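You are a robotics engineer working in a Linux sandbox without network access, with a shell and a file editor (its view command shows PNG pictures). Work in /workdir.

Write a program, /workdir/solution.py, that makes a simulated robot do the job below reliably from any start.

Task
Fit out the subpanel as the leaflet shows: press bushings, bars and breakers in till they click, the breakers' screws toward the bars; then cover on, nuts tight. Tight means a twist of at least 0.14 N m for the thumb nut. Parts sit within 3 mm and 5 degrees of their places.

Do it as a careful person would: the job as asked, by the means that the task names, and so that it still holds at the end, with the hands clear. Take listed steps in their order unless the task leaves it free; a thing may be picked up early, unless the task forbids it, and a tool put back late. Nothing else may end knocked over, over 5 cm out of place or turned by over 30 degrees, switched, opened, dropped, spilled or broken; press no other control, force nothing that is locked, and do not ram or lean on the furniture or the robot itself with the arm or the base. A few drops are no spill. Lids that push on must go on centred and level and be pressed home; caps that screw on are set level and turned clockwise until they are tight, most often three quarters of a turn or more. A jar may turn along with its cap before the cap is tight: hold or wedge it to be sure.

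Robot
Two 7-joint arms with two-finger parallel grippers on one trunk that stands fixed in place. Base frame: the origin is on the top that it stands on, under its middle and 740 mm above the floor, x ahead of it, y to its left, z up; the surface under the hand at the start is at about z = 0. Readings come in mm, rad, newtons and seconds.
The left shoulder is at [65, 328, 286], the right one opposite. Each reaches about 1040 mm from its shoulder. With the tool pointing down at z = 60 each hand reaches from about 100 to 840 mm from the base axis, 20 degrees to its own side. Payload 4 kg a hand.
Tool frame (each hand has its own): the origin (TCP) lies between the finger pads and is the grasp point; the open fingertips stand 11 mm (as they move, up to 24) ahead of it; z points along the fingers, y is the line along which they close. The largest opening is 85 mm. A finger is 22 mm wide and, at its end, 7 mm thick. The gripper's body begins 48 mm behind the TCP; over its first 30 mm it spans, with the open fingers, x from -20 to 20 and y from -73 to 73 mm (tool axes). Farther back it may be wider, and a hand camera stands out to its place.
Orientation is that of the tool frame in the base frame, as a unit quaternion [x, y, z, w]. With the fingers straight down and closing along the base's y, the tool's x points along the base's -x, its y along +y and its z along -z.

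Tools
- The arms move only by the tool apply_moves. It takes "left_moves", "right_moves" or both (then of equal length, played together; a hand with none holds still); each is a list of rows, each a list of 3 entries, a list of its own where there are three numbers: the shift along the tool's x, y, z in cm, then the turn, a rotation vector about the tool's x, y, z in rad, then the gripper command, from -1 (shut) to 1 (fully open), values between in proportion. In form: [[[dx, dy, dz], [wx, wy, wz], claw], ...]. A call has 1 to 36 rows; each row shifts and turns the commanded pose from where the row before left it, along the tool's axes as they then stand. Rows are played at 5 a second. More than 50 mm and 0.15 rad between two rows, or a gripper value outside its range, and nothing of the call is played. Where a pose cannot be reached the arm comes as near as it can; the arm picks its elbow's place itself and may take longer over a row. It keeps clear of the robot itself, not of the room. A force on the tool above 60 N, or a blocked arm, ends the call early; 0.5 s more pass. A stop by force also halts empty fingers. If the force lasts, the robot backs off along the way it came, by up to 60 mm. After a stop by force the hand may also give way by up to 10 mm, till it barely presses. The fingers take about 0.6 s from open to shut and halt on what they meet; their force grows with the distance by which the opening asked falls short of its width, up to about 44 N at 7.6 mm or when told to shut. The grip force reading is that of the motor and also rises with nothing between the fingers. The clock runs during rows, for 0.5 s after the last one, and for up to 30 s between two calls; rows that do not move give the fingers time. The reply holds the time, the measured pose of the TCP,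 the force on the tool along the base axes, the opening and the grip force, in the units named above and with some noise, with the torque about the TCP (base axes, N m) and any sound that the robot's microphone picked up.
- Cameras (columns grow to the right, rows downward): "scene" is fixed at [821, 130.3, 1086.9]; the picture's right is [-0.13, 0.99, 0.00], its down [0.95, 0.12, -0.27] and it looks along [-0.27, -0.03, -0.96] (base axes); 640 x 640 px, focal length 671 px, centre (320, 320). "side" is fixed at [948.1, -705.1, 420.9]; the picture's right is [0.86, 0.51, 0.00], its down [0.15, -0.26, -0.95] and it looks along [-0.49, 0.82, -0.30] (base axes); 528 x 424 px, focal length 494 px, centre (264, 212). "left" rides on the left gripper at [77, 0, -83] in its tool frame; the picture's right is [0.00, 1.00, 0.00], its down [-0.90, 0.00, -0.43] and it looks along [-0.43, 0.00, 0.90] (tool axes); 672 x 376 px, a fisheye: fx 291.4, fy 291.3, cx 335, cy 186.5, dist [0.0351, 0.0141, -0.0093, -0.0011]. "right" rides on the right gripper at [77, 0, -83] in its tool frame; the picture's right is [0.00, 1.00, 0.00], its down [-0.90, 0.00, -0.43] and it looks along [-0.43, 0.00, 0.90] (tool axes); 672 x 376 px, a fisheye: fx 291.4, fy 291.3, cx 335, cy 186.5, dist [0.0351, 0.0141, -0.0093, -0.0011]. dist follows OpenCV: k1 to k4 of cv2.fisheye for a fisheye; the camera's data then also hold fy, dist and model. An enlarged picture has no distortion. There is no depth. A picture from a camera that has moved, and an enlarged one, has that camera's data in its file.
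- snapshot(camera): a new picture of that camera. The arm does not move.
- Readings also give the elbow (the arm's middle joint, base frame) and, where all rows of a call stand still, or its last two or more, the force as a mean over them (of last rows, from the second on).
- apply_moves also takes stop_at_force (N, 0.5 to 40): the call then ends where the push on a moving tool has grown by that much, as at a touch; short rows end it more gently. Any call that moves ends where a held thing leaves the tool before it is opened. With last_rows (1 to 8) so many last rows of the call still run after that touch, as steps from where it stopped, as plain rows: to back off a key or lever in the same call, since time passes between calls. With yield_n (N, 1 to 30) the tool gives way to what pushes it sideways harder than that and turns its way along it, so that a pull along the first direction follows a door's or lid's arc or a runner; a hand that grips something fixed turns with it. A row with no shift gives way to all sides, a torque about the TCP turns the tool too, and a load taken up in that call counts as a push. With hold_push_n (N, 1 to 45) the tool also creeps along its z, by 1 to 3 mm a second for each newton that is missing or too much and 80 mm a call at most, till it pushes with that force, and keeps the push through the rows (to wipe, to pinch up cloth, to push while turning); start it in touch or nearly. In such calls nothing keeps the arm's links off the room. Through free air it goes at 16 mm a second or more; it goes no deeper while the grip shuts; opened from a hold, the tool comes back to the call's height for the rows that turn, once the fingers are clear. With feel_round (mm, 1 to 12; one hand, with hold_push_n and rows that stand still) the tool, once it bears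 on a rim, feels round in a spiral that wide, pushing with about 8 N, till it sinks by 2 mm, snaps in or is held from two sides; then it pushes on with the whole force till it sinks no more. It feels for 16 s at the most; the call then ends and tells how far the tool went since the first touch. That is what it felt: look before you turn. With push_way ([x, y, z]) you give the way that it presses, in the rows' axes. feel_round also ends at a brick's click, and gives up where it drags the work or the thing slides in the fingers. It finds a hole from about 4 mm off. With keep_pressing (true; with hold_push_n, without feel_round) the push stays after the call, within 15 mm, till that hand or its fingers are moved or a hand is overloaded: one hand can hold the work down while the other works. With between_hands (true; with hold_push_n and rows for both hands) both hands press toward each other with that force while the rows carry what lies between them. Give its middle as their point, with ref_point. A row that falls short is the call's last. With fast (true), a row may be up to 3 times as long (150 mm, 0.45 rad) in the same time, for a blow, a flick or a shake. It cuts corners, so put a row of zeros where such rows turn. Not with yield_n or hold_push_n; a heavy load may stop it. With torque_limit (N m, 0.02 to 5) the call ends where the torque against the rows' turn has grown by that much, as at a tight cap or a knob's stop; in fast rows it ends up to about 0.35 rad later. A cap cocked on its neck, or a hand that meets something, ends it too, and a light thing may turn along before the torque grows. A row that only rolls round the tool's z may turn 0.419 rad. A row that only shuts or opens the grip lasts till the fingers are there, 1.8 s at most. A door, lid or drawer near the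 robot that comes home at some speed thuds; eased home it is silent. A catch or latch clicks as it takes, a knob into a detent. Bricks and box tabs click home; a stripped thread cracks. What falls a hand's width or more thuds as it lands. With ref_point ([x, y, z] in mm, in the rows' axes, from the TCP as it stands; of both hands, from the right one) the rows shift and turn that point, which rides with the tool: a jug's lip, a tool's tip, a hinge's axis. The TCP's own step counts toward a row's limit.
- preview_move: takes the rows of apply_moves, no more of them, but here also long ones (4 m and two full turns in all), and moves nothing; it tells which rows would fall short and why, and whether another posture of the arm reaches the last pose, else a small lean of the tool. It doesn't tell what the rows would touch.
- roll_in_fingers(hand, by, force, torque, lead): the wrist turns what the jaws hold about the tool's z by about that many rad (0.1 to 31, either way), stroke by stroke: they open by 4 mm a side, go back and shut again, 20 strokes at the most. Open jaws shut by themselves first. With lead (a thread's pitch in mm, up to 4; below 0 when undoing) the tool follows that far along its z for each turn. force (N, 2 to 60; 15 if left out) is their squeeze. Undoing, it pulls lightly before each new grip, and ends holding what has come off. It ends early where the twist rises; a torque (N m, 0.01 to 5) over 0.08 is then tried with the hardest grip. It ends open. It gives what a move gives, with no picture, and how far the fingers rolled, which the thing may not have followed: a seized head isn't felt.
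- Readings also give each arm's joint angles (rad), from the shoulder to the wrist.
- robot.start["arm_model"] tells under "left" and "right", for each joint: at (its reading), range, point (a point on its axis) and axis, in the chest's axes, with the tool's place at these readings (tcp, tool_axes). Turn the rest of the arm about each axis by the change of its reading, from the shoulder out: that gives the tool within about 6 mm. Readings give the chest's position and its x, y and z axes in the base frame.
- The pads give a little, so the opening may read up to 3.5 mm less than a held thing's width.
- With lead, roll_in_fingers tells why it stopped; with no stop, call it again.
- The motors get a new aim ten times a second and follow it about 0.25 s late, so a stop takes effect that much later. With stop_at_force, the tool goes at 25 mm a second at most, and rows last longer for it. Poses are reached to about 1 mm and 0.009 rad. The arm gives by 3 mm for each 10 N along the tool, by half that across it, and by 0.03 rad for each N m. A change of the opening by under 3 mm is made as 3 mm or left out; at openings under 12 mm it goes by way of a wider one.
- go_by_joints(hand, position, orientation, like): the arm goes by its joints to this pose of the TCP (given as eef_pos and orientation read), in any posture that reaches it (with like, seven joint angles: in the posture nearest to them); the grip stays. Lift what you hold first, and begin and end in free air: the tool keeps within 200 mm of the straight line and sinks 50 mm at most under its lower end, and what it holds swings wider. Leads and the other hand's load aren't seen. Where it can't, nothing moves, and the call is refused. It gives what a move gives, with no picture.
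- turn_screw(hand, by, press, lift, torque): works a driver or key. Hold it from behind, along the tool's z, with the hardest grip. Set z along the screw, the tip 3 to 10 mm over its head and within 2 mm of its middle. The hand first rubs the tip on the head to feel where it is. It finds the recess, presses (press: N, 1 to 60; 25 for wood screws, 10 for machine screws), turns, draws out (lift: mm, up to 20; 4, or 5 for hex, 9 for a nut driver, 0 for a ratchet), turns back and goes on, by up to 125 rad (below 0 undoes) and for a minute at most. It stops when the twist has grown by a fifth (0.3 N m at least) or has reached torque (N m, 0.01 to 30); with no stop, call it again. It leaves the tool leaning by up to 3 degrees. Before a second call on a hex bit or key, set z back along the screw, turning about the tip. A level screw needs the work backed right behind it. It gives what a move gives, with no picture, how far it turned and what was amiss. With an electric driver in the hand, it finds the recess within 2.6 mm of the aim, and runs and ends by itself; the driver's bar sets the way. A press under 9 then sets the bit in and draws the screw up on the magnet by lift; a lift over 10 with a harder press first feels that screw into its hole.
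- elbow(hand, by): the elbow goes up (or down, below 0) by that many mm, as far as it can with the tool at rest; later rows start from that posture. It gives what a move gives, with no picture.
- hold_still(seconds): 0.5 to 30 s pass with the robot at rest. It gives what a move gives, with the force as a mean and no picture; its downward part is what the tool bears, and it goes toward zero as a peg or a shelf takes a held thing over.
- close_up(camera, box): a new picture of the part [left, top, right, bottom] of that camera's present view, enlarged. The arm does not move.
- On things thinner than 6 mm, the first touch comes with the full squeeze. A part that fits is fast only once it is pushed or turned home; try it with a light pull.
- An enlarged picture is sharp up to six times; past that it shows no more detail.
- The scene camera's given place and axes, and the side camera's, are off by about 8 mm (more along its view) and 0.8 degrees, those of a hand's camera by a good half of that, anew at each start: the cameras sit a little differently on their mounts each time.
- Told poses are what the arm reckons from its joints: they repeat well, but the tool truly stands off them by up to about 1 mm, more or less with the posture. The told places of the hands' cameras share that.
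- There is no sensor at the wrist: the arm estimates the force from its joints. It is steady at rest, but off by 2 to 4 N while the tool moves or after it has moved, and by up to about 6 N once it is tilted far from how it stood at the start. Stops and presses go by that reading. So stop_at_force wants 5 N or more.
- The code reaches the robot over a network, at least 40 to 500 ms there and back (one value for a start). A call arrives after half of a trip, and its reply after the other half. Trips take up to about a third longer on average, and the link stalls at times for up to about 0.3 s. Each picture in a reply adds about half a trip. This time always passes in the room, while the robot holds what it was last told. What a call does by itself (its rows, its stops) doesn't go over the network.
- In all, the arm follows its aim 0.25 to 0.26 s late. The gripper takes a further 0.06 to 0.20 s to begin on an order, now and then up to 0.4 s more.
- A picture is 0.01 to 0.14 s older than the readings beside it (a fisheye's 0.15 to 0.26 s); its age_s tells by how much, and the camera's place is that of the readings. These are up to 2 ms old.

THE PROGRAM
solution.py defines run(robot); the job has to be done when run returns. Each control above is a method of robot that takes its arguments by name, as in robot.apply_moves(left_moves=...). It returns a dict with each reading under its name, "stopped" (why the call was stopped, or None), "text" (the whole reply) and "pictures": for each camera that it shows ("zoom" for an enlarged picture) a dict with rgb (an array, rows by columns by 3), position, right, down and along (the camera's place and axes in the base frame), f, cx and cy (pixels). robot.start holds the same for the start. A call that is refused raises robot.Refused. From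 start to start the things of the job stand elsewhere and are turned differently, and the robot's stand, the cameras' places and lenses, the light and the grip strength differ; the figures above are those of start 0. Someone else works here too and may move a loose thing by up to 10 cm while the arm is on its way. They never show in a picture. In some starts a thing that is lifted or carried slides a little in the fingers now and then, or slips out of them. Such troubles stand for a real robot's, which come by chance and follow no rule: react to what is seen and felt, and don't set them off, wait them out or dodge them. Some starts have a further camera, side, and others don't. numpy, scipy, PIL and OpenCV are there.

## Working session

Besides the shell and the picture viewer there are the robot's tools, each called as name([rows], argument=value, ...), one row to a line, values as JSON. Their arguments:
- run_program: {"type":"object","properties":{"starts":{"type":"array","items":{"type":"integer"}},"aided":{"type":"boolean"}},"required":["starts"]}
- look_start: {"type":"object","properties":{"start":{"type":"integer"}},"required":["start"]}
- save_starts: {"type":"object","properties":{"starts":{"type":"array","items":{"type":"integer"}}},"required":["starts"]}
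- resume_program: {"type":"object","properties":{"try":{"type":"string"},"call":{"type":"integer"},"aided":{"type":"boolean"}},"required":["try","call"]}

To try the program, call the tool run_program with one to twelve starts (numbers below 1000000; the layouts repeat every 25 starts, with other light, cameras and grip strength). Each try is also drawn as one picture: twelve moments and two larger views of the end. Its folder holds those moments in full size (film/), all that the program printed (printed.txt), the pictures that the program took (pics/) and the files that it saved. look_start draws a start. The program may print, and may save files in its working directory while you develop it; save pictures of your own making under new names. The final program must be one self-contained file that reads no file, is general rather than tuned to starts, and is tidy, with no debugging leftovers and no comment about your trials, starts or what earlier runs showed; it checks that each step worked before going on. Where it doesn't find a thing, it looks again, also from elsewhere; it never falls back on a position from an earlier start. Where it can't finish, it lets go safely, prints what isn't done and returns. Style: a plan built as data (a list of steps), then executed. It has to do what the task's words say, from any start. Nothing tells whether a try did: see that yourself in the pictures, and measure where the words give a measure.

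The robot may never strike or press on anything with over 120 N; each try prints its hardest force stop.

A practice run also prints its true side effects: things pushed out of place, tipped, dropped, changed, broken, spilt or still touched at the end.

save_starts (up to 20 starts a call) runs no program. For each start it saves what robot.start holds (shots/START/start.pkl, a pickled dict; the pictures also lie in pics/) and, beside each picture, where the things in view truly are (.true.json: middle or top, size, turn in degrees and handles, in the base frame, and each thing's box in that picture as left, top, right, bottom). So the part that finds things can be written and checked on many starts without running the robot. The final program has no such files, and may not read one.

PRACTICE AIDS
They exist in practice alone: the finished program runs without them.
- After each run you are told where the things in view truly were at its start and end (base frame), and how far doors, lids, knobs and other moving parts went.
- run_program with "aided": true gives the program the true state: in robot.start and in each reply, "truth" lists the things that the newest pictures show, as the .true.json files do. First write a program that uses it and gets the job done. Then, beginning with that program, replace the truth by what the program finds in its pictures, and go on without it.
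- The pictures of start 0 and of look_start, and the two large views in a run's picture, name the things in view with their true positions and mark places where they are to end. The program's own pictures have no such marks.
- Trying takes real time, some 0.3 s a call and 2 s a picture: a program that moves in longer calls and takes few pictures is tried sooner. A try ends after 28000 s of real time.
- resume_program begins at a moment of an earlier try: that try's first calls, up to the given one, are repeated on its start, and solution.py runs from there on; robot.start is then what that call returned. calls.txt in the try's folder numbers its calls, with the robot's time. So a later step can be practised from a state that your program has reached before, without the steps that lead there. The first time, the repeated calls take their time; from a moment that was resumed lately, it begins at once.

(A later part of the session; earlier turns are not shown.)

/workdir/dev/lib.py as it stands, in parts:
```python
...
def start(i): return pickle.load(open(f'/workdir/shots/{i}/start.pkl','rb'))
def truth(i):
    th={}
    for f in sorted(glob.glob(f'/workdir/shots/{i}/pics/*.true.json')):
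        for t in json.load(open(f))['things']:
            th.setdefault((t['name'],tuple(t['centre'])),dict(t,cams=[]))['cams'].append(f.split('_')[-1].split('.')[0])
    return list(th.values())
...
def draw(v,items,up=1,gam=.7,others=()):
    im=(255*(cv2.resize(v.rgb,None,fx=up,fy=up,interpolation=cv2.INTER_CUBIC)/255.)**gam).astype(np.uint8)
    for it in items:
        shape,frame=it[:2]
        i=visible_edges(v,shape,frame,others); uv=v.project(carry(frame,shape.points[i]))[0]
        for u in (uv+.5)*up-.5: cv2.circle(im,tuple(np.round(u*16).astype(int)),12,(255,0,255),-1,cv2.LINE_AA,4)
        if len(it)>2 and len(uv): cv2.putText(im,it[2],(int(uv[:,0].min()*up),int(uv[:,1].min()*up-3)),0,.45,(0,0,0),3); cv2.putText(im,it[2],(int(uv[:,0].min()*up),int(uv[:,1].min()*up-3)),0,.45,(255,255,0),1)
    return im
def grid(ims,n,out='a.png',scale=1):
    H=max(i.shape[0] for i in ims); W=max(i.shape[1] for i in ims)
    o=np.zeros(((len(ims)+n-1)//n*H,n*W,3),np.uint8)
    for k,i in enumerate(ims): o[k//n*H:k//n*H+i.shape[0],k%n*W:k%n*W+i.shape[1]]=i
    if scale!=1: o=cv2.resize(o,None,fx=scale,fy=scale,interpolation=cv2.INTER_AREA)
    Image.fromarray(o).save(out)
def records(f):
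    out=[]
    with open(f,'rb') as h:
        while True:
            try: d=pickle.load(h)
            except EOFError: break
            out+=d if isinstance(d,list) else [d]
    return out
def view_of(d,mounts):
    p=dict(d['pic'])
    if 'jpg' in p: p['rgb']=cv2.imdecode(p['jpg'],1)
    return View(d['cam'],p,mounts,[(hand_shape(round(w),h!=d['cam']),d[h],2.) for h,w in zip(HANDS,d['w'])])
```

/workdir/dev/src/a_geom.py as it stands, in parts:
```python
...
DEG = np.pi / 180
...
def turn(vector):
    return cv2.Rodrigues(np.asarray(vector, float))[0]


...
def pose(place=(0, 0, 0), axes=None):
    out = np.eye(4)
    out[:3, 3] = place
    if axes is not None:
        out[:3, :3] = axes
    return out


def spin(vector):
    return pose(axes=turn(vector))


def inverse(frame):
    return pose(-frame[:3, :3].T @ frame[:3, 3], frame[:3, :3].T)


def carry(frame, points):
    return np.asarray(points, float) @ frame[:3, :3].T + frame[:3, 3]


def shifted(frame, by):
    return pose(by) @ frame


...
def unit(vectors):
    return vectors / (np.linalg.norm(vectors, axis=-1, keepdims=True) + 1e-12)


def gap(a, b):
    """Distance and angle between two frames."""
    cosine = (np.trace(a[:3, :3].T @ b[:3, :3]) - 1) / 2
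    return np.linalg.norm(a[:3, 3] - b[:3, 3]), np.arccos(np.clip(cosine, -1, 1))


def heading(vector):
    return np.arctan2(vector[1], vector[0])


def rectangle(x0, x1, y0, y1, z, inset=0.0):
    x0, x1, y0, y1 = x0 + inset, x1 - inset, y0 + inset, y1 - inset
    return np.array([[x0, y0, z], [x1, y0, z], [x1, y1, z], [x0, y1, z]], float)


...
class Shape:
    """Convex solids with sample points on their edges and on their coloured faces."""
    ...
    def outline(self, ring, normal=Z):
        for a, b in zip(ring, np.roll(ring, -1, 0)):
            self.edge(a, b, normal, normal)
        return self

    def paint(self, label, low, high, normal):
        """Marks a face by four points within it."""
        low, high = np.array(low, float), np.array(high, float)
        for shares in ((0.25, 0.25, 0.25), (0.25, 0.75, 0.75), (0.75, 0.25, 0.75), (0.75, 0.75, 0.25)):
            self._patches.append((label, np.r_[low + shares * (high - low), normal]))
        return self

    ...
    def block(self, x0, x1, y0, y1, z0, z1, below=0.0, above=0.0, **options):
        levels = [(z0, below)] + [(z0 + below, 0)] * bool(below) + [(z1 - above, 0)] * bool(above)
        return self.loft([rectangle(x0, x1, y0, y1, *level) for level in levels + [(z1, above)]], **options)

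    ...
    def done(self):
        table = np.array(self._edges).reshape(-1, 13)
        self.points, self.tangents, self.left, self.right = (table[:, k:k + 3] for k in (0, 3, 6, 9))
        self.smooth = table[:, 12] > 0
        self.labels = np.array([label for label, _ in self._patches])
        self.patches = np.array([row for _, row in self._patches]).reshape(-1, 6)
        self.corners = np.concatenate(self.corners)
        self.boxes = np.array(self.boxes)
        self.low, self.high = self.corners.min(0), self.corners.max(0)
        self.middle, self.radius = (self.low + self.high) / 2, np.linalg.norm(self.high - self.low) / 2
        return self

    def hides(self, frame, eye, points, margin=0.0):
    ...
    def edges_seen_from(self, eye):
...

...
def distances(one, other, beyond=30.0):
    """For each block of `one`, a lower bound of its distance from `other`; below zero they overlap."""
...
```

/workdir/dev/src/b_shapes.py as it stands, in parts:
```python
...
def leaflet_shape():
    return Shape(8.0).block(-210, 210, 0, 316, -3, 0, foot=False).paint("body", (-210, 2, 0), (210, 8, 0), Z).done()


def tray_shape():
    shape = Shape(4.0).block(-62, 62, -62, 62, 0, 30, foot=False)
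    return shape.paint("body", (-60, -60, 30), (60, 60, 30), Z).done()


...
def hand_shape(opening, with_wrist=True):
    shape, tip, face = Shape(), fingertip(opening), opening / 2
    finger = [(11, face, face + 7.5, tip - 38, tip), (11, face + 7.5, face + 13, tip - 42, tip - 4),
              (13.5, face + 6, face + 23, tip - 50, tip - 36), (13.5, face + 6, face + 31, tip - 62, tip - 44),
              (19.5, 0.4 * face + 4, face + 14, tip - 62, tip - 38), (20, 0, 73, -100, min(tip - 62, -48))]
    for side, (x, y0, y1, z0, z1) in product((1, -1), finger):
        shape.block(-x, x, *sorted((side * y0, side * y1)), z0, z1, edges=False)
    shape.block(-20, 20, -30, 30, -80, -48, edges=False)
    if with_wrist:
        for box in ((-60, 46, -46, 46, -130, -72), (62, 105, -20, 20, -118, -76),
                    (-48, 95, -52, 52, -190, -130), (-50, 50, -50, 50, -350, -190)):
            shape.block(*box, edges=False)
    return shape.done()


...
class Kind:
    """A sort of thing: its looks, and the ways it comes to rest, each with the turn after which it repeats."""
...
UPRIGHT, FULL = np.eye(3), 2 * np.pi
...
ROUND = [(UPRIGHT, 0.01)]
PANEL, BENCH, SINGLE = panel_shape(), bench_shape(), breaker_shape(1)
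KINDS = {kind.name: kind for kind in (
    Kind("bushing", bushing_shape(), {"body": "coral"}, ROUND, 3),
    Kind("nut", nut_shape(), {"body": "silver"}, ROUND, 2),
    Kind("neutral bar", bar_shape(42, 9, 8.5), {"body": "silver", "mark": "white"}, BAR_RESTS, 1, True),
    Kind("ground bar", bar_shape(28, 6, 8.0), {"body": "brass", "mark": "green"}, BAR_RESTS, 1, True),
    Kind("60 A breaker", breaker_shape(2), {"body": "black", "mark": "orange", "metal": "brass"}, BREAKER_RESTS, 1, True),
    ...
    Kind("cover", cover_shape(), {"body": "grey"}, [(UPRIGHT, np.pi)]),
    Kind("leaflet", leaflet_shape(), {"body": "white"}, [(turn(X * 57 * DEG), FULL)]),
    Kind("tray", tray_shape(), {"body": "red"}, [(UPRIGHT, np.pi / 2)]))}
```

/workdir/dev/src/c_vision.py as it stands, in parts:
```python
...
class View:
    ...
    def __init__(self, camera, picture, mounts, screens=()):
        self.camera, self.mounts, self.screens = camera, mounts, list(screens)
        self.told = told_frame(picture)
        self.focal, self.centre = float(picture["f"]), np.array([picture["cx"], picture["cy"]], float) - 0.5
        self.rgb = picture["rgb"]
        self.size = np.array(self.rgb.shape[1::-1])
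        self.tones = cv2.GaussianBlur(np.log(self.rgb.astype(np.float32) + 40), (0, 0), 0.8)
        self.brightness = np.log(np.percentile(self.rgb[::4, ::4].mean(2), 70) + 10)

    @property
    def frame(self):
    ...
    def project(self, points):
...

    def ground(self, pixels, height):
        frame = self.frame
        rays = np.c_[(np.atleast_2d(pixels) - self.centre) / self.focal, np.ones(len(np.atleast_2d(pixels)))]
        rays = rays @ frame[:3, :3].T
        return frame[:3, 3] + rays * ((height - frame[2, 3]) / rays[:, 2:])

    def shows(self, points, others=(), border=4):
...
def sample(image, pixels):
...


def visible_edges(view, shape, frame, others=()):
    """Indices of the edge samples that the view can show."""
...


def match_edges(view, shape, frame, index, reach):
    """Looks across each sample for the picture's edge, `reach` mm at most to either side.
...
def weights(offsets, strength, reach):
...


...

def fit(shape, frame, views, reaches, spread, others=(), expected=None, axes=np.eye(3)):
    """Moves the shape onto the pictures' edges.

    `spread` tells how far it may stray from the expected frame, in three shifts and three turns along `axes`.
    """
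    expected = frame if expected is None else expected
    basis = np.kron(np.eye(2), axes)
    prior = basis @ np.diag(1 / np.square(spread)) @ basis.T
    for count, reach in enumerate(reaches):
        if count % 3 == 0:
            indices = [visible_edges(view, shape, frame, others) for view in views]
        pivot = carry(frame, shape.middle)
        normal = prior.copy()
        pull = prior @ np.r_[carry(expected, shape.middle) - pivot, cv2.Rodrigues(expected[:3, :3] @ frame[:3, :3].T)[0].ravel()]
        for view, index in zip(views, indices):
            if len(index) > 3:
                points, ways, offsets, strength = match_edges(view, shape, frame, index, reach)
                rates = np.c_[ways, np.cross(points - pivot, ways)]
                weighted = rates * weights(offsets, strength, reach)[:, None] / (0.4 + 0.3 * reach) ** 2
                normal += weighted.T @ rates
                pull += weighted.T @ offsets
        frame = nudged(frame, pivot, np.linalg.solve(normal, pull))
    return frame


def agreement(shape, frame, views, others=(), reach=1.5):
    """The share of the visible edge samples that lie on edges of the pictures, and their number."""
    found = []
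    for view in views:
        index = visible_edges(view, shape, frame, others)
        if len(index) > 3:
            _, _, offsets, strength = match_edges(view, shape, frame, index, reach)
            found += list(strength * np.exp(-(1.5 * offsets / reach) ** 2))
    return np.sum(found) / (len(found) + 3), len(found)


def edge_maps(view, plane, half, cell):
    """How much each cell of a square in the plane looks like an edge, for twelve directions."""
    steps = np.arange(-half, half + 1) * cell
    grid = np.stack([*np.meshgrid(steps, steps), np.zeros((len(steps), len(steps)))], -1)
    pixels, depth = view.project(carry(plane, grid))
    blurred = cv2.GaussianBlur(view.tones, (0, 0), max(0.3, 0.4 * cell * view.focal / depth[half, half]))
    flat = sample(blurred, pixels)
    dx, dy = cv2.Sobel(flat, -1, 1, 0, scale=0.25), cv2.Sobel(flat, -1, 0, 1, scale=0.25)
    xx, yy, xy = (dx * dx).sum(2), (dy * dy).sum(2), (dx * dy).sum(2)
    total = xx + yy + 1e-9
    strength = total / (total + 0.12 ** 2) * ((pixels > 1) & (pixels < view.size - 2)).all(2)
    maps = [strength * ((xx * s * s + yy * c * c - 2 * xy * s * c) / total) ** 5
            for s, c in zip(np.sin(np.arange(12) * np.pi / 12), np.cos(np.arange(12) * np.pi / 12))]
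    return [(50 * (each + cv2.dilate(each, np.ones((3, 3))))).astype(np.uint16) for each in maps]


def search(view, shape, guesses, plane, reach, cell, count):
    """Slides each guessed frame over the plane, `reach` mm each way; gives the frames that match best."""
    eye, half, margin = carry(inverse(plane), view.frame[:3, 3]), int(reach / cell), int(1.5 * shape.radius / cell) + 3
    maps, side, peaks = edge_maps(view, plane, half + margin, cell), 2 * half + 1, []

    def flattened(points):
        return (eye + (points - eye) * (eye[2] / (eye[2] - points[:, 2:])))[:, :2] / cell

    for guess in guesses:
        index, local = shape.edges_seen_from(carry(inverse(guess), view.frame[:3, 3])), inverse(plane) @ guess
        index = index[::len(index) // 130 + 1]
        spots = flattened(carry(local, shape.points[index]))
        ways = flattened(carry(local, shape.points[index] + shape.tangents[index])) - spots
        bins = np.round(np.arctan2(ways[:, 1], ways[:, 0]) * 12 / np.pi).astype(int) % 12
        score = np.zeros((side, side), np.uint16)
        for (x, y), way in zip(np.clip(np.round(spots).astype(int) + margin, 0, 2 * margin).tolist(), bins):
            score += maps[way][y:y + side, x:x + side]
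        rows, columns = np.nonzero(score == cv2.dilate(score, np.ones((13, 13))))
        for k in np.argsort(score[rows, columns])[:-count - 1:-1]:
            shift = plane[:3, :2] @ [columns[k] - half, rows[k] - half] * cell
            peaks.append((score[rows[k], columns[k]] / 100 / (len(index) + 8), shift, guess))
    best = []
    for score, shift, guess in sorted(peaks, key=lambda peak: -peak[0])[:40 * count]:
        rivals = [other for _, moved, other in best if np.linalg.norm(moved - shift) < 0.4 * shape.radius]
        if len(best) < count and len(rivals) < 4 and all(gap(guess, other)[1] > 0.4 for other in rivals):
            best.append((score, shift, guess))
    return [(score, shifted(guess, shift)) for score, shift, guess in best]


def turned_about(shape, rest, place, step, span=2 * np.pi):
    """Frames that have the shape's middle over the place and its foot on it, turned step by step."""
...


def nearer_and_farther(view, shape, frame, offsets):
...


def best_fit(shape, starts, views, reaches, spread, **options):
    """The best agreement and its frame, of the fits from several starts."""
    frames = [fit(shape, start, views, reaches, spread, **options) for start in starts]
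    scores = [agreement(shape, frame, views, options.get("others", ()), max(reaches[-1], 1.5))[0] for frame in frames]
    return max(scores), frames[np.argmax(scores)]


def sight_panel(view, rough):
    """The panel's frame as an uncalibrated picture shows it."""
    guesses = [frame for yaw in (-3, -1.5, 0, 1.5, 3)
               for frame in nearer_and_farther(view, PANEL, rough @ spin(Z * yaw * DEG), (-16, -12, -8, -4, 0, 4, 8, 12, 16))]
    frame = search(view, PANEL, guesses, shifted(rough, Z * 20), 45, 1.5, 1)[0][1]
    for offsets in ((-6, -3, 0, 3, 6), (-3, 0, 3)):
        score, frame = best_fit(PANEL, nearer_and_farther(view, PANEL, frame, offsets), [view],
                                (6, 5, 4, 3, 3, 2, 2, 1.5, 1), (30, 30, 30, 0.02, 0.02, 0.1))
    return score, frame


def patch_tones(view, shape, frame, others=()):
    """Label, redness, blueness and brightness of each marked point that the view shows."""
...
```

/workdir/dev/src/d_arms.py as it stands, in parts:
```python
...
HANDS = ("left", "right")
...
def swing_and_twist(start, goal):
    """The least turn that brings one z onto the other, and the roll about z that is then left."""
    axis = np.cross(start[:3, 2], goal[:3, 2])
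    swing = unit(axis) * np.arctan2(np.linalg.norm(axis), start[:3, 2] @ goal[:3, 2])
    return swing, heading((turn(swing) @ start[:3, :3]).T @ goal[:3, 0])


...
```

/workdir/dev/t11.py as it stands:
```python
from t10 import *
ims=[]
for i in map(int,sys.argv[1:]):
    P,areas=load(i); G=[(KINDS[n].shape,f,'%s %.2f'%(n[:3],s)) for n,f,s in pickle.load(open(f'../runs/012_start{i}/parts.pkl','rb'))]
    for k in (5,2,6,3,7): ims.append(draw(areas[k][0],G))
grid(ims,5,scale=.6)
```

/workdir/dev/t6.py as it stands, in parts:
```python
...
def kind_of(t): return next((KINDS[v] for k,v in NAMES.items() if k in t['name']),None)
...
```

```bash
cd /workdir/dev; python - <<'E'
s=open('src/c_vision.py').read()
s=s.replace('''        self.brightness = np.log(np.percentile(self.rgb[::4, ::4].mean(2), 70) + 10)
''','''        self.brightness = np.log(np.percentile(self.rgb[::4, ::4].mean(2), 70) + 10)
        self.unexplained = np.ones(self.rgb.shape[:2], np.uint8)
''')
s=s.replace('''    def ground(self, pixels, height):
        frame = self.frame
        rays = np.c_[(np.atleast_2d(pixels) - self.centre) / self.focal, np.ones(len(np.atleast_2d(pixels)))]
        rays = rays @ frame[:3, :3].T
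        return frame[:3, 3] + rays * ((height - frame[2, 3]) / rays[:, 2:])
''','''    def pass_over(self, things):
        """Keeps searches from being drawn to the edges of these things."""
        self.unexplained[:] = 1
        for shape, frame, _ in things:
            pixels, depth = self.project(carry(frame, shape.corners))
            if depth.min() > 20:
                hull = cv2.convexHull(np.round(pixels).astype(np.int32))
                cv2.fillConvexPoly(self.unexplained, hull, 0)
                cv2.polylines(self.unexplained, [hull], True, 0, int(4 * self.focal / depth.mean()) + 1)
''')
s=s.replace('''    strength = total / (total + 0.12 ** 2) * ((pixels > 1) & (pixels < view.size - 2)).all(2)
''','''    inside = ((pixels > 1) & (pixels < view.size - 2)).all(2)
    strength = total / (total + 0.12 ** 2) * inside * sample(view.unexplained, pixels)
''')
s=s.replace('''    maps, side, peaks = edge_maps(view, plane, half + margin, cell), 2 * half + 1, []
''','''    maps, side, peaks = edge_maps(view, plane, half + margin, cell), 2 * half + 1, []
''')
s=s.replace('''        rows, columns = np.nonzero(score == cv2.dilate(score, np.ones((13, 13))))
''','''        rows, columns = np.nonzero((score == cv2.dilate(score, np.ones((13, 13)))) & (score > 5 * len(index)))
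''')
open('src/c_vision.py','w').write(s)
s=open('src/b_shapes.py').read()
s=s.replace('''    shape = Shape(4.0).block(-62, 62, -62, 62, 0, 30, foot=False)
    return shape.paint("body", (-60, -60, 30), (60, 60, 30), Z).done()''','''    shape = Shape(4.0).block(-61, 61, -61, 61, 0, 26, edges=False).outline(rectangle(-61, 61, -61, 61, 26))
    return shape.paint("body", (-60, -60, 26), (60, 60, 26), Z).done()''')
s=s.replace('''              (13.5, face + 6, face + 23, tip - 50, tip - 36), (13.5, face + 6, face + 31, tip - 62, tip - 44),
              (19.5, 0.4 * face + 4, face + 14, tip - 62, tip - 38), (20, 0, 73, -100, min(tip - 62, -48))]''','''              (19.5, 0.4 * face + 4, face + 17, tip - 62, tip - 37), (13.5, face + 6, face + 23, tip - 50, tip - 41),
              (13.5, face + 6, face + 31, tip - 62, tip - 45), (20, 0, 73, -100, min(tip - 62, -48))]''')
open('src/b_shapes.py','w').write(s)
E
cat > src/f_finding.py <<'E'
# ---------------------------------------------------------------- finding parts

HUES = {"red": (0, 0.5), "coral": (-28, 0.33), "orange": (-42, 0.45), "brass": (-75, 0.3),
        "green": (-152, 0.2), "blue": (132, 0.28)}
SHADES = {"black": (-3, -0.35), "grey": (-0.7, 0.2), "white": (0, 2), "silver": (-0.3, 2)}
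LEANS = [turn(16 * DEG * (np.cos(way) * X + np.sin(way) * Y)) for way in np.arange(8) * np.pi / 4]
FAMILIES = sorted({kind.shape: [other for other in KINDS.values() if other.shape is kind.shape]
                   for kind in KINDS.values()}.values(), key=lambda kinds: -kinds[0].shape.radius)


@dataclass(eq=False)
class Part:
    kind: Kind
    frame: np.ndarray
    score: float = 0.0

    @property
    def middle(self):
        return carry(self.frame, self.kind.shape.middle)

    @property
    def corners(self):
        return carry(self.frame, self.kind.shape.corners)

    @property
    def blocks(self):
        return self.kind.shape.blocks(self.frame)

    @property
    def screen(self):
        return self.kind.shape, self.frame, 0.5

    def distance(self, other):
        return distances(self.blocks, other.blocks).min()


def likeness(colour, tones):
    """How well each tone matches the colour, from 0 to 1."""
    chroma = np.hypot(tones[:, 0], tones[:, 1])
    if colour in HUES:
        hue, least = HUES[colour]
        off = np.angle((tones[:, 0] + 1j * tones[:, 1]) * np.exp(-1j * hue * DEG))
        return np.exp(-(off / (30 * DEG)) ** 4) / (1 + (0.75 * least / (chroma + 1e-6)) ** 6)
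    low, high = SHADES[colour]
    off = np.maximum(0, np.maximum(low - tones[:, 2], tones[:, 2] - high))
    return np.exp(-(off / 0.4) ** 2) / (1 + (chroma / 0.25) ** 6)


def judged(kinds, frame, view, others):
    """A part of each of the kinds, which share one shape, scored by its edges and its colours."""
    shape = kinds[0].shape
    edges, count = agreement(shape, frame, [view], others, 1.5 * shape.grain)
    edges *= min(1, 2.5 * count / len(shape.edges_seen_from(carry(inverse(frame), view.frame[:3, 3]))))
    labels, tones = patch_tones(view, shape, frame, others)
    parts = []
    for kind in kinds:
        score = edges
        for label, colour in kind.colours.items():
            found = np.sort(likeness(colour, tones[labels == label]))
            match = (found[len(found) // 3:].sum() + 0.25) / (len(found) - len(found) // 3 + 0.3)
            score *= 1 - (0.15 if label == "metal" else 0.6) * (1 - match)
        parts.append(Part(kind, frame, score))
    return parts


def refined(kinds, rough, view, floor, others, reach=12):
    """Parts of these kinds that the view shows near a rough frame, the likeliest first."""
    kind, eye = kinds[0], view.frame[:3, 3]
    shape, middle = kind.shape, carry(rough, kind.shape.middle)
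    close, lean = view.camera in HANDS, 0.2 if kind.leans else 0.005

    def fitted(frame, reaches, rise):
        height = carry(frame, shape.corners)[:, 2].min() - floor(kind, carry(frame, shape.middle))
        if not close or abs(height) < 4:
            sight = unit(carry(frame, shape.middle) - eye)
            frame, rise = shifted(frame, sight * height / -sight[2]), 0.5
        return fit(shape, frame, [view], np.multiply(reaches, shape.grain), (10, 10, rise, lean, lean, 0.2), others)

    yaws = (0,) if kind.rests is ROUND else np.array([-5, 0, 5]) * shape.grain / shape.radius
    guesses = [frame for tilt, yaw in product([UPRIGHT] + LEANS * kind.leans, yaws)
               for frame in nearer_and_farther(view, shape, pose(middle, tilt @ turn(Z * yaw)) @ pose(-middle) @ rough,
                                               (-15, 0, 15) if close else (0,))]
    parts = []
    for _, frame in search(view, shape, guesses, pose(middle), reach, 1.5 * shape.grain, 2) + [(0, rough)]:
        frame = fitted(fitted(frame, (5, 4, 3), 10), (3, 3, 2), 5)
        for twin in [np.eye(4)] + [spin(Z * np.pi)] * ("metal" in kind.colours):
            parts += judged(kinds, fitted(frame @ twin, (2.5, 2, 1.5, 1.2), 5), view, others)
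    return sorted(parts, key=lambda part: -part.score)


def sightings(kinds, areas, floor, others, count):
    """Likely parts of these kinds, the likeliest first.  An area is a view, a place in it and a reach."""
    kind, shape, peaks = kinds[0], kinds[0].shape, []
    for view, place, reach in areas:
        guesses = [frame for rest, span in kind.rests
                   for frame in turned_about(shape, rest, place, 6 * shape.grain / shape.radius, span)]
        for score, frame in search(view, shape, guesses, pose(carry(guesses[0], shape.middle)), reach, 2 * shape.grain, count):
            peaks.append((score + max(part.score for part in judged(kinds, frame, view, others)), frame, view))
    peaks.sort(key=lambda peak: -peak[0])
    parts = [part for _, frame, view in peaks[:count] for part in refined(kinds, frame, view, floor, others)]
    return sorted(parts, key=lambda part: -part.score)
E
python - <<'E'
s=open('src/a_geom.py').read()
s=s.replace('''np.linalg.norm(self.high - self.low) / 2
        return self''','''np.linalg.norm(self.high - self.low) / 2
        self.grain = max(1.0, self.radius / 100)
        return self''')
open('src/a_geom.py','w').write(s)
E
cat > t10.py <<'E'
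from lib import *
from t6 import kind_of
def floor_of(P):
    def floor(kind,p):
        x,y,_=carry(inverse(P),p)
        if kind.name=='cover': return 26.
        return 14. if abs(x)<360 and -220<y<120 else 0.
    return floor
def load(i):
    M,P=pickle.load(open(f'../runs/012_start{i}/cal.pkl','rb')); A=records(f'../runs/012_start{i}/data.pkl'); R=[d for d in A if d['name']=='tile']
    return P,[(view_of(d,M),carry(P,[*d['at'],0]),115) for d in R if d['at'][1]<200 and d['at'][0]<500],view_of(A[0],M)
if __name__=='__main__':
  for i in map(int,sys.argv[1:]):
    P,areas,whole=load(i); floor=floor_of(P); t0=time.time(); c=[]; T=[]; got=[]
    big=[(whole,carry(P,[x,y,0]),115) for x in(-270,-50,170,390) for y in(-155,70,295)]
    for bar in(.52,.42,.3):
      for ks in FAMILIES:
        ks=[k for k in ks if sum(g.kind is k for g in got)<k.count]
        if not ks: continue
        n=sum(k.count-sum(g.kind is k for g in got) for k in ks); A=big if ks[0].shape.radius>80 else areas
        others=[(PANEL,P,.5)]+[g.screen for g in got]
        for v,_,_ in A: v.pass_over(others)
        t1=time.time(); cs=sightings(ks,A,floor,others,3+2*n); T.append('%s%.1f'%(ks[0].name[:2],time.time()-t1)); c+=cs
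        for p in cs:
            if p.score>bar and sum(g.kind is p.kind for g in got)<p.kind.count and all(p.distance(g)>-6 for g in got): got.append(p)
    print(i,*T); o=[]
    for t in truth(i):
        k=kind_of(t)
        if k is None: continue
        g=min([g for g in got if g.kind is k],key=lambda g:np.linalg.norm(g.middle-t['centre']),default=None)
        if g is None: o.append(k.name+' MISSING'); continue
        e=g.middle-t['centre']; tl=np.degrees(np.arccos(g.frame[2,2]))
        rival=max([p.score for p in c if p.kind is k and not any(np.linalg.norm(p.middle-h.middle)<20 for h in got if h.kind is k)],default=0)
        flip=max([p.score for p in c if np.linalg.norm(p.middle-g.middle)<20 and (p.kind is not k or 'break' in k.name and gap(p.frame,g.frame)[1]>1)],default=0)
        bad=np.linalg.norm(e)>5.5 or abs(tl-t['tilt'])>8
        o.append('%s %d/%d/%d'%(k.name[:2],g.score*100,rival*100,flip*100)+(' **%s t%d/%d'%(e.round(),tl,t['tilt']) if bad else ''))
    print('   ','; '.join(o),'tray',['%.2f'%g.score for g in got if g.kind.name=='tray'])
    pickle.dump([(g.kind.name,g.frame,g.score) for g in got],open(f'../runs/012_start{i}/parts.pkl','wb'))
E
sed -i 's/P,areas=load/P,areas,_=load/' t11.py
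export OMP_NUM_THREADS=1 OPENBLAS_NUM_THREADS=1; (python t10.py 0 1 2 6 7 9 > o1.txt 2>&1 &  python t10.py 4 5 12 13 16 17 > o2.txt 2>&1; wait); cat o1.txt o2.txt
```

```text
0 le1.6 co2.4 tr1.0 603.9 306.3 ne1.8 gr1.4 bu1.0 nu0.7 ne2.1
    co 83/48/0; bu 70/19/0; bu 68/19/0; bu 69/19/0; ne 49/30/25; gr 88/47/0; 60 82/31/22; 20 69/35/32; 15 83/26/35; 15 83/26/35; 30 56/32/23; 20 62/35/29; 15 76/26/32; nu 69/42/14; nu 72/42/17; le 69/55/0 **[-143.  -78.    0.] t57/0 tray ['0.73']
1 le1.7 co2.4 tr0.7 602.4 305.1 ne1.7 gr1.1 bu0.5 nu0.4 le1.2 tr0.8 202.9 152.2
    co 83/40/0; bu 65/35/0; bu 65/35/0; bu 63/35/0; ne 56/45/0; gr 72/29/0; 60 76/0/35; 20 53/43/24; 15 73/38/34 **[ 39. -38.   1.] t1/0; 15 51/38/33; 30 55/37/26; 20 51/43/24; 15 73/38/34; nu 82/47/22; nu 80/47/0 tray ['0.48']
2 le1.0 co1.6 tr0.7 602.7 304.0 ne1.2 gr1.1 bu0.7 nu0.4 tr0.8 203.1 tr0.8 203.2
    co 80/32/0; bu 69/17/0; bu 68/17/0; bu 70/17/0; ne 65/53/0; gr 80/61/34; 60 79/0/35; 20 A breaker MISSING; 15 74/38/37; 15 79/38/34; 30 55/20/31; 20 A breaker MISSING; 15 74/38/37 **[64. 80. -5.] t90/90; nu 69/41/13; nu 72/41/13; le 55/49/0 **[184. -74.  14.] t57/0 tray ['0.40']
6 le1.6 co2.4 tr1.0 603.1 303.7 ne1.3 gr1.0 bu0.6 nu0.4 202.3
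    co 84/52/0; bu 60/23/0; bu 60/23/0; bu 59/23/0; ne 52/45/0 **[-325. -326.   -4.] t68/0; gr 81/45/0; 60 77/27/47; 20 62/32/26; 15 71/22/32; 15 55/22/19; 30 56/26/54; 20 49/32/19; 15 65/22/31; nu 72/36/12; nu 75/36/9 tray ['0.64']
7 le1.1 co1.7 tr0.8 602.6 305.7 ne1.8 gr1.4 bu0.9 nu0.6
    co 80/45/0; bu 65/18/36; bu 67/18/22; bu 62/18/22; ne 52/24/0 **[4. 1. 4.] t100/0; gr 87/36/0; 60 76/21/20; 20 65/33/33; 15 78/18/33; 15 75/18/32; 30 55/33/45; 20 52/33/26; 15 76/18/32; nu 65/36/12; nu 69/36/11 tray ['0.58']
9 le1.7 co2.1 tr0.7 602.3 303.4 ne1.3 gr1.8 bu1.1 nu0.8 le2.5 tr1.6
    co 78/50/0; bu 55/26/0; bu 60/26/0; bu 56/26/0; ne 58/48/0 **[ 2. -1.  1.] t10/0; gr 73/55/0; 60 77/36/34; 20 54/35/25; 15 78/17/35; 15 67/17/31; 30 55/27/24; 20 65/35/27; 15 68/17/31; nu 80/29/18; nu 86/29/19 tray ['0.43']
4 le1.9 co2.3 tr0.9 604.3 306.0 ne1.9 gr1.5 bu0.9 nu0.7 153.6 152.5
    co 78/48/0; bu 66/17/0; bu 63/17/0; bu 62/17/0; ne 57/0/0; gr 71/38/0; 60 76/24/20; 20 56/28/27; 15 63/25/28 **[  87. -120.   12.] t86/73; 15 70/25/25; 30 54/27/42; 20 64/28/26; 15 63/25/28; nu 68/26/14; nu 72/26/12; le 75/61/0 **[ 9. -5.  2.] t57/0 tray ['0.54']
5 le1.7 co2.3 tr0.7 602.6 303.8 ne1.1 gr1.0 bu0.6 nu0.4 202.3 202.3
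    co 82/36/0; bu 76/23/0; bu 73/23/0; bu 75/23/0; ne 64/0/0 **[ 3. -7. 19.] t89/94; gr 66/33/0; 60 73/32/37; 20 69/37/34 **[188. -23.   1.] t90/90; 15 56/24/26; 15 80/24/34; 30 53/34/21; 20 69/37/34; 15 79/24/37; nu 75/46/13; nu 77/46/12; le 63/58/0 **[ 128. -137.   15.] t57/0 tray ['0.70']
12 le1.0 co1.6 tr0.7 603.4 306.5 ne1.9 gr1.6 bu0.9 nu0.7 304.6 153.0
    co 81/27/0; bu 59/18/27; bu 61/18/0; bu 61/18/0; ne 81/26/0 **[-1.  0.  4.] t109/94; gr 77/50/0; 60 73/29/35; 20 65/50/27; 15 59/32/36; 15 72/32/34; 30 50/27/50; 20 65/50/27; 15 59/32/36 **[-63.  35.  -6.] t93/90; nu 71/28/14; nu 77/28/15; le 70/60/0 **[14. 13.  4.] t59/0 tray ['0.54']
13 le1.1 co1.7 tr0.7 602.6 305.5 ne2.0 gr1.6 bu1.0 nu0.7 tr1.3 153.9 gr1.7 153.9 gr1.7
    co 77/39/0; bu 66/16/0; bu 65/16/0; bu 65/16/0; ne 60/48/0; gr 35/33/26 **[-379. -464.   -1.] t10/59; 60 67/20/18; 20 66/32/28; 15 75/24/32 **[-29. -85.  21.] t0/90; 15 58/24/38 **[ 3. -9. 11.] t92/90; 30 59/28/42; 20 63/32/24; 15 75/24/32; nu 68/30/14; nu 71/30/15 tray ['0.51']
16 le1.8 co2.4 tr1.1 603.8 305.8 ne2.0 gr1.5 bu1.0 nu0.7 203.9 203.1
    co 81/40/0; bu 69/19/0; bu 72/19/0; bu 71/19/0; ne 69/54/0; gr 78/36/0 **[ 0. -0.  7.] t105/94; 60 67/28/25; 20 55/33/25 **[ 190. -121.   25.] t0/78; 15 69/18/33 **[-97. -12.   3.] t84/90; 15 69/18/33; 30 56/29/25; 20 55/33/25; 15 70/18/31; nu 79/34/14; nu 80/34/15; le 59/47/0 **[ 6. -3.  3.] t57/0 tray ['0.56']
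17 le1.2 co1.6 tr0.7 602.6 303.9 ne1.2 gr1.0 bu0.6 nu0.4 202.4 202.4
    co 76/34/0; bu 68/19/0; bu 71/19/0; bu 73/19/0; ne 68/49/0; gr 78/57/0; 60 82/24/50; 20 62/44/31 **[157. -21.  -2.] t111/66; 15 63/46/28 **[ 2. -4.  6.] t85/90; 15 65/46/34 **[ 3. -3.  8.] t88/90; 30 58/31/51; 20 62/44/31; 15 82/46/35; nu 76/40/12; nu 78/40/15 tray ['0.73']
```

```bash
cd /workdir/dev; cat > t13.py <<'E'
from t10 import *
ims=[]
for i,c,n in((2,(697,193,26),'15 A breaker'),(5,(508,232,26),'20 A breaker'),(16,(534,152,26),'15 A breaker'),(2,(555,350,21),'20 A breaker'),(6,(610,255,25),'neutral bar'),(13,(782,58,17),'ground bar'),(4,(427,439,19),'15 A breaker'),(1,(272,244,47),'15 A breaker')):
    P,areas,_=load(i); k=KINDS[n]; S=k.shape; c=np.array(c,float)
    v,pl,_=min(areas,key=lambda a:np.abs(carry(inverse(P),c)-carry(inverse(P),a[1]))[:2].max())
    for place,reach in((np.r_[c[:2],14],12),(pl,115)):
        g=[f for r,sp in k.rests for f in turned_about(S,r,place,6/S.radius,sp)]
        res=search(v,S,g,pose(carry(g[0],S.middle)),reach,2,9)
        print(i,n,reach,[('%.2f'%s,int(np.linalg.norm(carry(f,S.middle)-c))) for s,f in res[:3 if reach<20 else 9]])
        if reach<20:
            p=sightings([k],[(v,place,12)],floor_of(P),[],4)[0]; print('   ',round(p.score,2),p.middle-c,agreement(S,p.frame,[v]))
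            u=v.project(c)[0].astype(int); im=cv2.copyMakeBorder(draw(v,[(S,p.frame)],2),220,220,220,220,0); ims.append(im[u[1]*2:u[1]*2+440,u[0]*2:u[0]*2+440])
grid(ims,4)
E
python t13.py
```

```text
2 15 A breaker 12 [('0.73', 2), ('0.71', 2), ('0.45', 12)]
    0.75 [ 0.46 -3.05  1.41] (np.float64(0.7882113139761023), 368)
2 15 A breaker 115 [('0.60', 100), ('0.60', 99), ('0.54', 96), ('0.54', 96), ('0.47', 182), ('0.46', 235), ('0.46', 253), ('0.45', 234), ('0.45', 253)]
5 20 A breaker 12 [('0.58', 2), ('0.55', 2), ('0.42', 12)]
    0.45 [  3.41 -10.3   14.8 ] (np.float64(0.5351699307939437), 291)
5 20 A breaker 115 [('0.73', 75), ('0.71', 75), ('0.71', 85), ('0.70', 85), ('0.59', 82), ('0.59', 123), ('0.59', 4), ('0.58', 82), ('0.58', 2)]
16 15 A breaker 12 [('0.72', 0), ('0.72', 4), ('0.57', 12)]
    0.69 [-0.4   0.67  4.98] (np.float64(0.7790877721370137), 283)
16 15 A breaker 115 [('0.74', 4), ('0.72', 1), ('0.71', 99), ('0.68', 99), ('0.66', 180), ('0.66', 162), ('0.66', 162), ('0.66', 180), ('0.65', 140)]
2 20 A breaker 12 [('0.52', 9), ('0.51', 6), ('0.38', 12)]
    0.55 [ 1.47 -2.1   0.4 ] (np.float64(0.6322622713429709), 337)
2 20 A breaker 115 [('0.60', 220), ('0.60', 220), ('0.56', 81), ('0.56', 101), ('0.55', 82), ('0.54', 101), ('0.53', 102), ('0.52', 134), ('0.51', 107)]
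6 neutral bar 12 [('0.67', 2), ('0.66', 7), ('0.66', 7)]
    0.46 [ 3.11 -1.61  4.78] (np.float64(0.5091377345813164), 368)
6 neutral bar 115 [('0.74', 151), ('0.68', 138), ('0.67', 150), ('0.66', 2), ('0.65', 151), ('0.65', 7), ('0.62', 7), ('0.58', 189), ('0.56', 84)]
13 ground bar 12 [('0.64', 7), ('0.62', 12), ('0.60', 9)]
    0.71 [ 0.74 -3.26 -0.16] (np.float64(0.7589980680339911), 303)
13 ground bar 115 [('0.60', 160), ('0.59', 93), ('0.57', 162), ('0.56', 93), ('0.54', 4), ('0.54', 128), ('0.53', 138), ('0.53', 112), ('0.52', 103)]
4 15 A breaker 12 [('0.48', 9), ('0.48', 10), ('0.40', 16)]
    0.63 [ 0.9  -0.95  1.82] (np.float64(0.6766489553498952), 386)
4 15 A breaker 115 [('0.54', 108), ('0.53', 94), ('0.53', 94), ('0.52', 81), ('0.52', 86), ('0.52', 106), ('0.51', 83), ('0.49', 174), ('0.49', 80)]
1 15 A breaker 12 [('0.75', 2), ('0.75', 2), ('0.52', 22)]
    0.75 [-0.31  0.58  0.23] (np.float64(0.7793633799704143), 291)
1 15 A breaker 115 [('0.72', 50), ('0.70', 53), ('0.64', 108), ('0.62', 108), ('0.59', 202), ('0.58', 204), ('0.56', 43), ('0.56', 44), ('0.54', 185)]
```

View /workdir/dev/a.png

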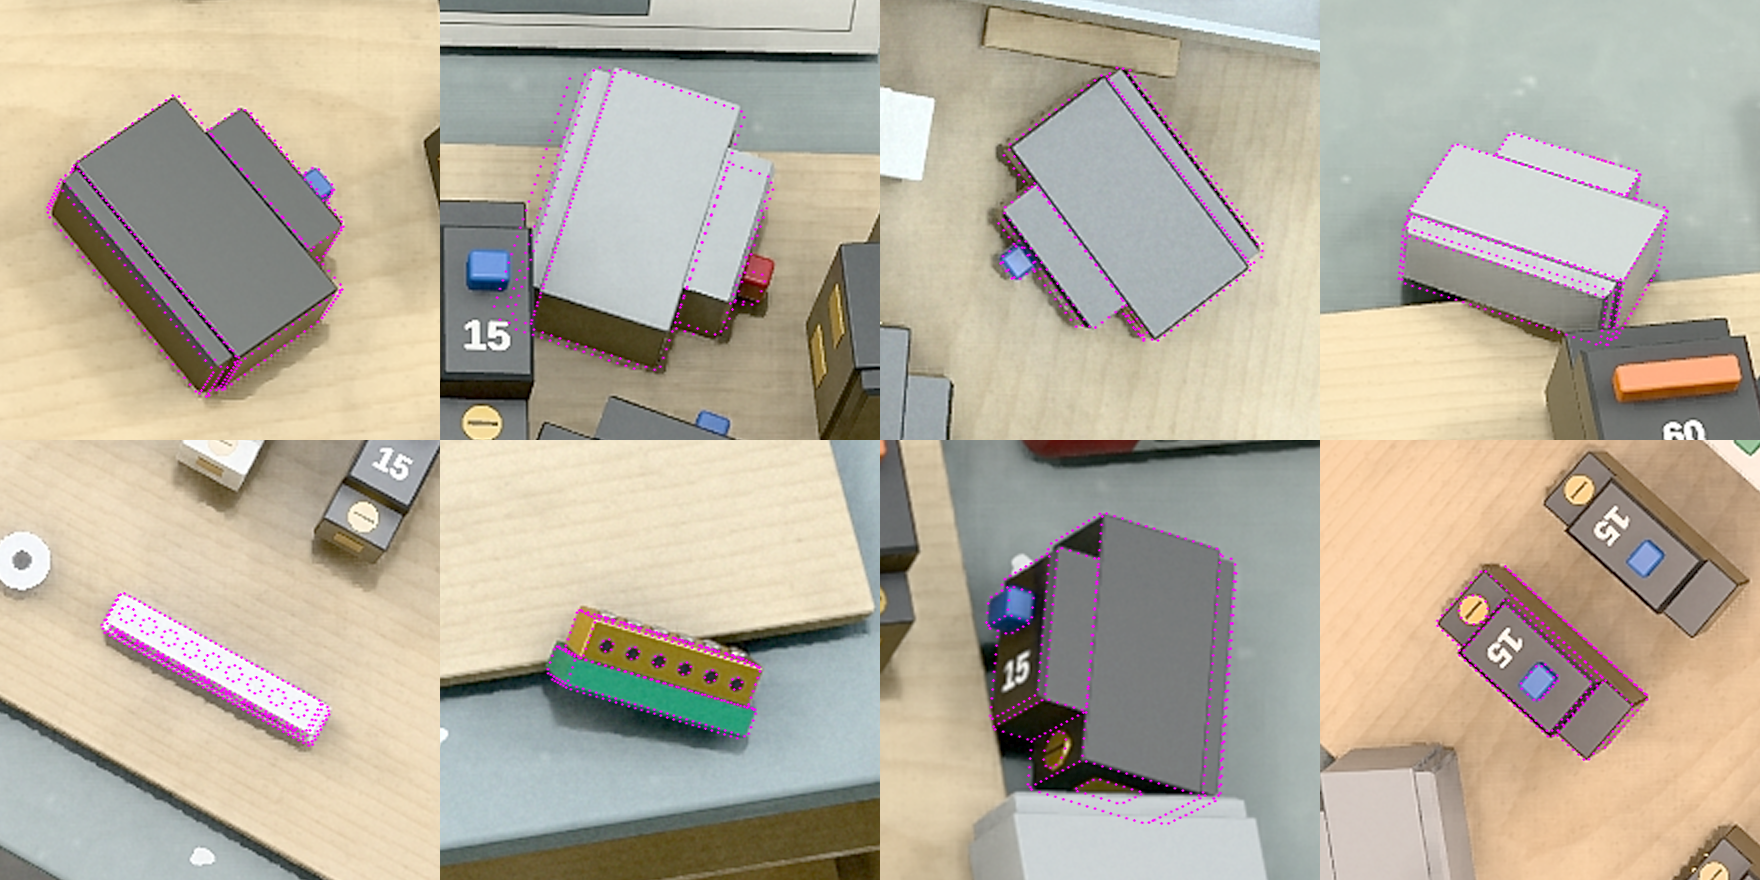

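```bash
cd /workdir/dev; python - <<'E'
s=open('src/f_finding.py').read()
a=s.index('def refined')
s=s[:a]+'''def levelled(kind, frame):
    """The number of the rest nearest to the frame, and the frame tipped into that rest."""
    ups = [frame[:3, :3] @ rest[2] for rest, _ in kind.rests]
    number = int(np.argmax([up[2] for up in ups]))
    middle = carry(frame, kind.shape.middle)
    return number, pose(middle, turn(swing_between(ups[number], Z))) @ pose(-middle) @ frame


def refined(kinds, rough, view, floor, others, reach=12):
    """Parts of these kinds that the view shows near a rough frame, the likeliest first."""
    kind, eye, close = kinds[0], view.frame[:3, 3], view.camera in HANDS
    shape, middle, level = kind.shape, carry(rough, kind.shape.middle), levelled(kind, rough)[1]

    def fitted(frame, reaches, lean):
        height, rise = carry(frame, shape.corners)[:, 2].min() - floor(kind, carry(frame, shape.middle)), 8
        if not close or abs(height) < 4:
            sight = unit(carry(frame, shape.middle) - eye)
            frame, rise = shifted(frame, sight * height / -sight[2]), 0.3
        return fit(shape, frame, [view], np.multiply(reaches, shape.grain), (10, 10, rise, lean, lean, 0.2), others)

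    def starts(frame, tilts):
        yaws = (0,) if kind.rests is ROUND else np.array([-5, 0, 5]) * shape.grain / shape.radius
        turned = [pose(middle, tilt @ turn(Z * yaw)) @ pose(-middle) @ frame for tilt, yaw in product(tilts, yaws)]
        guesses = [moved for guess in turned for moved in nearer_and_farther(view, shape, guess, (-15, 0, 15) if close else (0,))]
        return [found for _, found in search(view, shape, guesses, pose(middle), reach, 1.5 * shape.grain, 1)]

    trials, parts = [(frame, 0.002) for frame in starts(level, [UPRIGHT])], []
    if kind.leans:
        trials += [(frame, 0.15) for frame in starts(level, LEANS) + starts(rough, [UPRIGHT])]
    for frame, lean in trials:
        frame = fitted(fitted(frame, (4, 4, 3), lean), (3, 3, 2), lean)
        for twin in [np.eye(4)] + [spin(Z * np.pi)] * ("metal" in kind.colours):
            for part in judged(kinds, fitted(frame @ twin, (2.5, 2, 1.5, 1.2), lean), view, others):
                part.score *= 1 - lean / 4
                parts.append(part)
    return sorted(parts, key=lambda part: -part.score)


def sightings(kinds, areas, floor, others, count):
    """Likely parts of these kinds, the likeliest first.  An area is a view, a frame on the board and a reach."""
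    kind, shape, peaks = kinds[0], kinds[0].shape, []
    for view, centre, reach in areas:
        place = np.r_[centre[:2, 3], floor(kind, centre[:3, 3])]
        guesses = [frame for rest, span in kind.rests
                   for frame in turned_about(shape, rest, place, 6 * shape.grain / shape.radius, span)]
        plane = pose(carry(guesses[-1], shape.middle), centre[:3, :3])
        for score, frame in search(view, shape, guesses, plane, reach, 2 * shape.grain, count):
            peaks.append((score + max(part.score for part in judged(kinds, frame, view, others)), frame, view))
    chosen = []
    for _, frame, view in sorted(peaks, key=lambda peak: -peak[0]):
        middle = carry(frame, shape.middle)
        near = [other for other, _ in chosen if np.linalg.norm(carry(other, shape.middle) - middle) < 0.5 * shape.radius]
        if len(chosen) < count and len(near) < 2 + kind.leans:
            chosen.append((frame, view))
    return sorted((part for frame, view in chosen for part in refined(kinds, frame, view, floor, others)),
                  key=lambda part: -part.score)
'''
s=s.replace('''"silver": (-0.3, 2)}''','''"silver": (-0.3, 2),
          "dull": (-3, -0.1)}''')
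open('src/f_finding.py','w').write(s)
s=open('src/a_geom.py').read()
s=s.replace('''def heading(vector):''','''def swing_between(a, b):
    """The least turn that brings one direction onto another."""
    axis = np.cross(a, b)
    return unit(axis) * np.arctan2(np.linalg.norm(axis), a @ b)


def heading(vector):''')
open('src/a_geom.py','w').write(s)
s=open('src/d_arms.py').read()
s=s.replace('''    axis = np.cross(start[:3, 2], goal[:3, 2])
    swing = unit(axis) * np.arctan2(np.linalg.norm(axis), start[:3, 2] @ goal[:3, 2])
''','''    swing = swing_between(start[:3, 2], goal[:3, 2])
''')
open('src/d_arms.py','w').write(s)
s=open('src/b_shapes.py').read()
s=s.replace('''    return Shape(8.0).block(-210, 210, 0, 316, -3, 0, foot=False).paint("body", (-210, 2, 0), (210, 8, 0), Z).done()''','''    shape = Shape(8.0).block(-210, 210, 0, 316, -3, 0, edges=False).outline(rectangle(-210, 210, 0, 316, 0))
    for side, label in ((1, "right"), (-1, "left")):
        shape.paint("body", (side * 200, 0, 0), (side * 206, 160, 0), Z)
        shape.paint(label, (side * 216, 0, 0), (side * 232, 160, 0), Z)
    return shape.paint("front", (-300, -12, 0), (300, -8, 0), Z).done()''')
s=s.replace('''Kind("leaflet", leaflet_shape(), {"body": "white"}, [(turn(X * 57 * DEG), FULL)]),''','''Kind("leaflet", leaflet_shape(), {"body": "white", "left": "dull", "right": "dull", "front": "dull"},
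         [(turn(X * 57 * DEG), FULL)]),''')
open('src/b_shapes.py','w').write(s)
s=open('src/c_vision.py').read()
s=s.replace('''    """The share of the visible edge samples that lie on edges of the pictures, and their number."""
    found = []
    for view in views:
        index = visible_edges(view, shape, frame, others)
        if len(index) > 3:
            _, _, offsets, strength = match_edges(view, shape, frame, index, reach)
            found += list(strength * np.exp(-(1.5 * offsets / reach) ** 2))
    return np.sum(found) / (len(found) + 3), len(found)''','''    """The share of the visible edge samples that lie on edges of the picture, and their number.

    Samples on the silhouette count double.
    """
    index = visible_edges(view, shape, frame, others)
    if len(index) <= 3:
        return 0.0, 0
    _, _, offsets, strength = match_edges(view, shape, frame, index, reach)
    sight = carry(inverse(frame), view.frame[:3, 3]) - shape.points[index]
    weight = 1 + ((shape.left[index] * sight).sum(1) * (shape.right[index] * sight).sum(1) < 0)
    return weight @ (strength * np.exp(-(1.5 * offsets / reach) ** 2)) / (weight.sum() + 4), len(index)''')
s=s.replace('def agreement(shape, frame, views,','def agreement(shape, frame, view,')
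s=s.replace('def fit(shape, frame, views,','def fit(shape, frame, view,').replace("Moves the shape onto the pictures' edges.","Moves the shape onto the picture's edges.")
s=s.replace('''            indices = [visible_edges(view, shape, frame, others) for view in views]
''','''            index = visible_edges(view, shape, frame, others)
''')
s=s.replace('''        for view, index in zip(views, indices):
            if len(index) > 3:
                points, ways, offsets, strength = match_edges(view, shape, frame, index, reach)
                rates = np.c_[ways, np.cross(points - pivot, ways)]
                weighted = rates * weights(offsets, strength, reach)[:, None] / (0.4 + 0.3 * reach) ** 2
                normal += weighted.T @ rates
                pull += weighted.T @ offsets
''','''        if len(index) > 3:
            points, ways, offsets, strength = match_edges(view, shape, frame, index, reach)
            rates = np.c_[ways, np.cross(points - pivot, ways)]
            weighted = rates * weights(offsets, strength, reach)[:, None] / (0.4 + 0.3 * reach) ** 2
            normal += weighted.T @ rates
            pull += weighted.T @ offsets
''')
s=s.replace('def best_fit(shape, starts, views,','def best_fit(shape, starts, view,').replace('fit(shape, start, views, reaches','fit(shape, start, view, reaches').replace('agreement(shape, frame, views, options','agreement(shape, frame, view, options').replace('offsets), [view],','offsets), view,')
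open('src/c_vision.py','w').write(s)
s=open('src/f_finding.py').read().replace('[view]','view'); open('src/f_finding.py','w').write(s)
s=open('t10.py').read().replace("carry(P,[*d['at'],0]),115","P@pose([*d['at'],0]),118").replace("carry(P,[x,y,0]),115","P@pose([x,y,0]),118").replace('3+2*n','4+3*n'); open('t10.py','w').write(s)
E
export OMP_NUM_THREADS=1 OPENBLAS_NUM_THREADS=1; (python t10.py 0 1 2 6 7 9 > o1.txt 2>&1 &  python t10.py 4 5 12 13 16 17 > o2.txt 2>&1; wait); cat o1.txt o2.txt
```

```text
Traceback (most recent call last):
  File "/workdir/dev/t10.py", line 23, in <module>
    t1=time.time(); cs=sightings(ks,A,floor,others,4+3*n); T.append('%s%.1f'%(ks[0].name[:2],time.time()-t1)); c+=cs
                       ~~~~~~~~~^^^^^^^^^^^^^^^^^^^^^^^^^
  File "/workdir/dev/src/f_finding.py", line 114, in sightings
    peaks.append((score + max(part.score for part in judged(kinds, frame, view, others)), frame, view))
                                                     ~~~~~~^^^^^^^^^^^^^^^^^^^^^^^^^^^^
  File "/workdir/dev/src/f_finding.py", line 54, in judged
    edges *= min(1, 2.5 * count / len(shape.edges_seen_from(carry(inverse(frame), view.frame[:3, 3]))))
                    ~~~~~~~~~~~~^~~~~~~~~~~~~~~~~~~~~~~~~~~~~~~~~~~~~~~~~~~~~~~~~~~~~~~~~~~~~~~~~~~~~~
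ZeroDivisionError: float division by zero
4 le1.8 co2.9 tr1.2 605.1 309.0 ne2.8 gr2.2 bu1.1 nu0.7 tr1.4 155.0 ne2.9 tr1.7 153.1
    co 76/39/0; bu 67/21/0; bu 65/21/0; bu 61/21/23; ne 45/44/0 **[  80. -534.    1.] t17/94; gr 72/33/0; 60 74/23/19; 20 52/31/27; 15 65/23/31 **[  86. -119.    7.] t90/73; 15 67/23/24; 30 57/27/23; 20 59/31/28; 15 65/23/31; nu 64/31/11; nu 70/31/9; le 71/43/0 **[ 8. -5.  1.] t57/0 tray ['0.38']
Traceback (most recent call last):
  File "/workdir/dev/t10.py", line 23, in <module>
    t1=time.time(); cs=sightings(ks,A,floor,others,4+3*n); T.append('%s%.1f'%(ks[0].name[:2],time.time()-t1)); c+=cs
                       ~~~~~~~~~^^^^^^^^^^^^^^^^^^^^^^^^^
  File "/workdir/dev/src/f_finding.py", line 114, in sightings
    peaks.append((score + max(part.score for part in judged(kinds, frame, view, others)), frame, view))
                                                     ~~~~~~^^^^^^^^^^^^^^^^^^^^^^^^^^^^
  File "/workdir/dev/src/f_finding.py", line 54, in judged
    edges *= min(1, 2.5 * count / len(shape.edges_seen_from(carry(inverse(frame), view.frame[:3, 3]))))
                    ~~~~~~~~~~~~^~~~~~~~~~~~~~~~~~~~~~~~~~~~~~~~~~~~~~~~~~~~~~~~~~~~~~~~~~~~~~~~~~~~~~
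ZeroDivisionError: float division by zero
```

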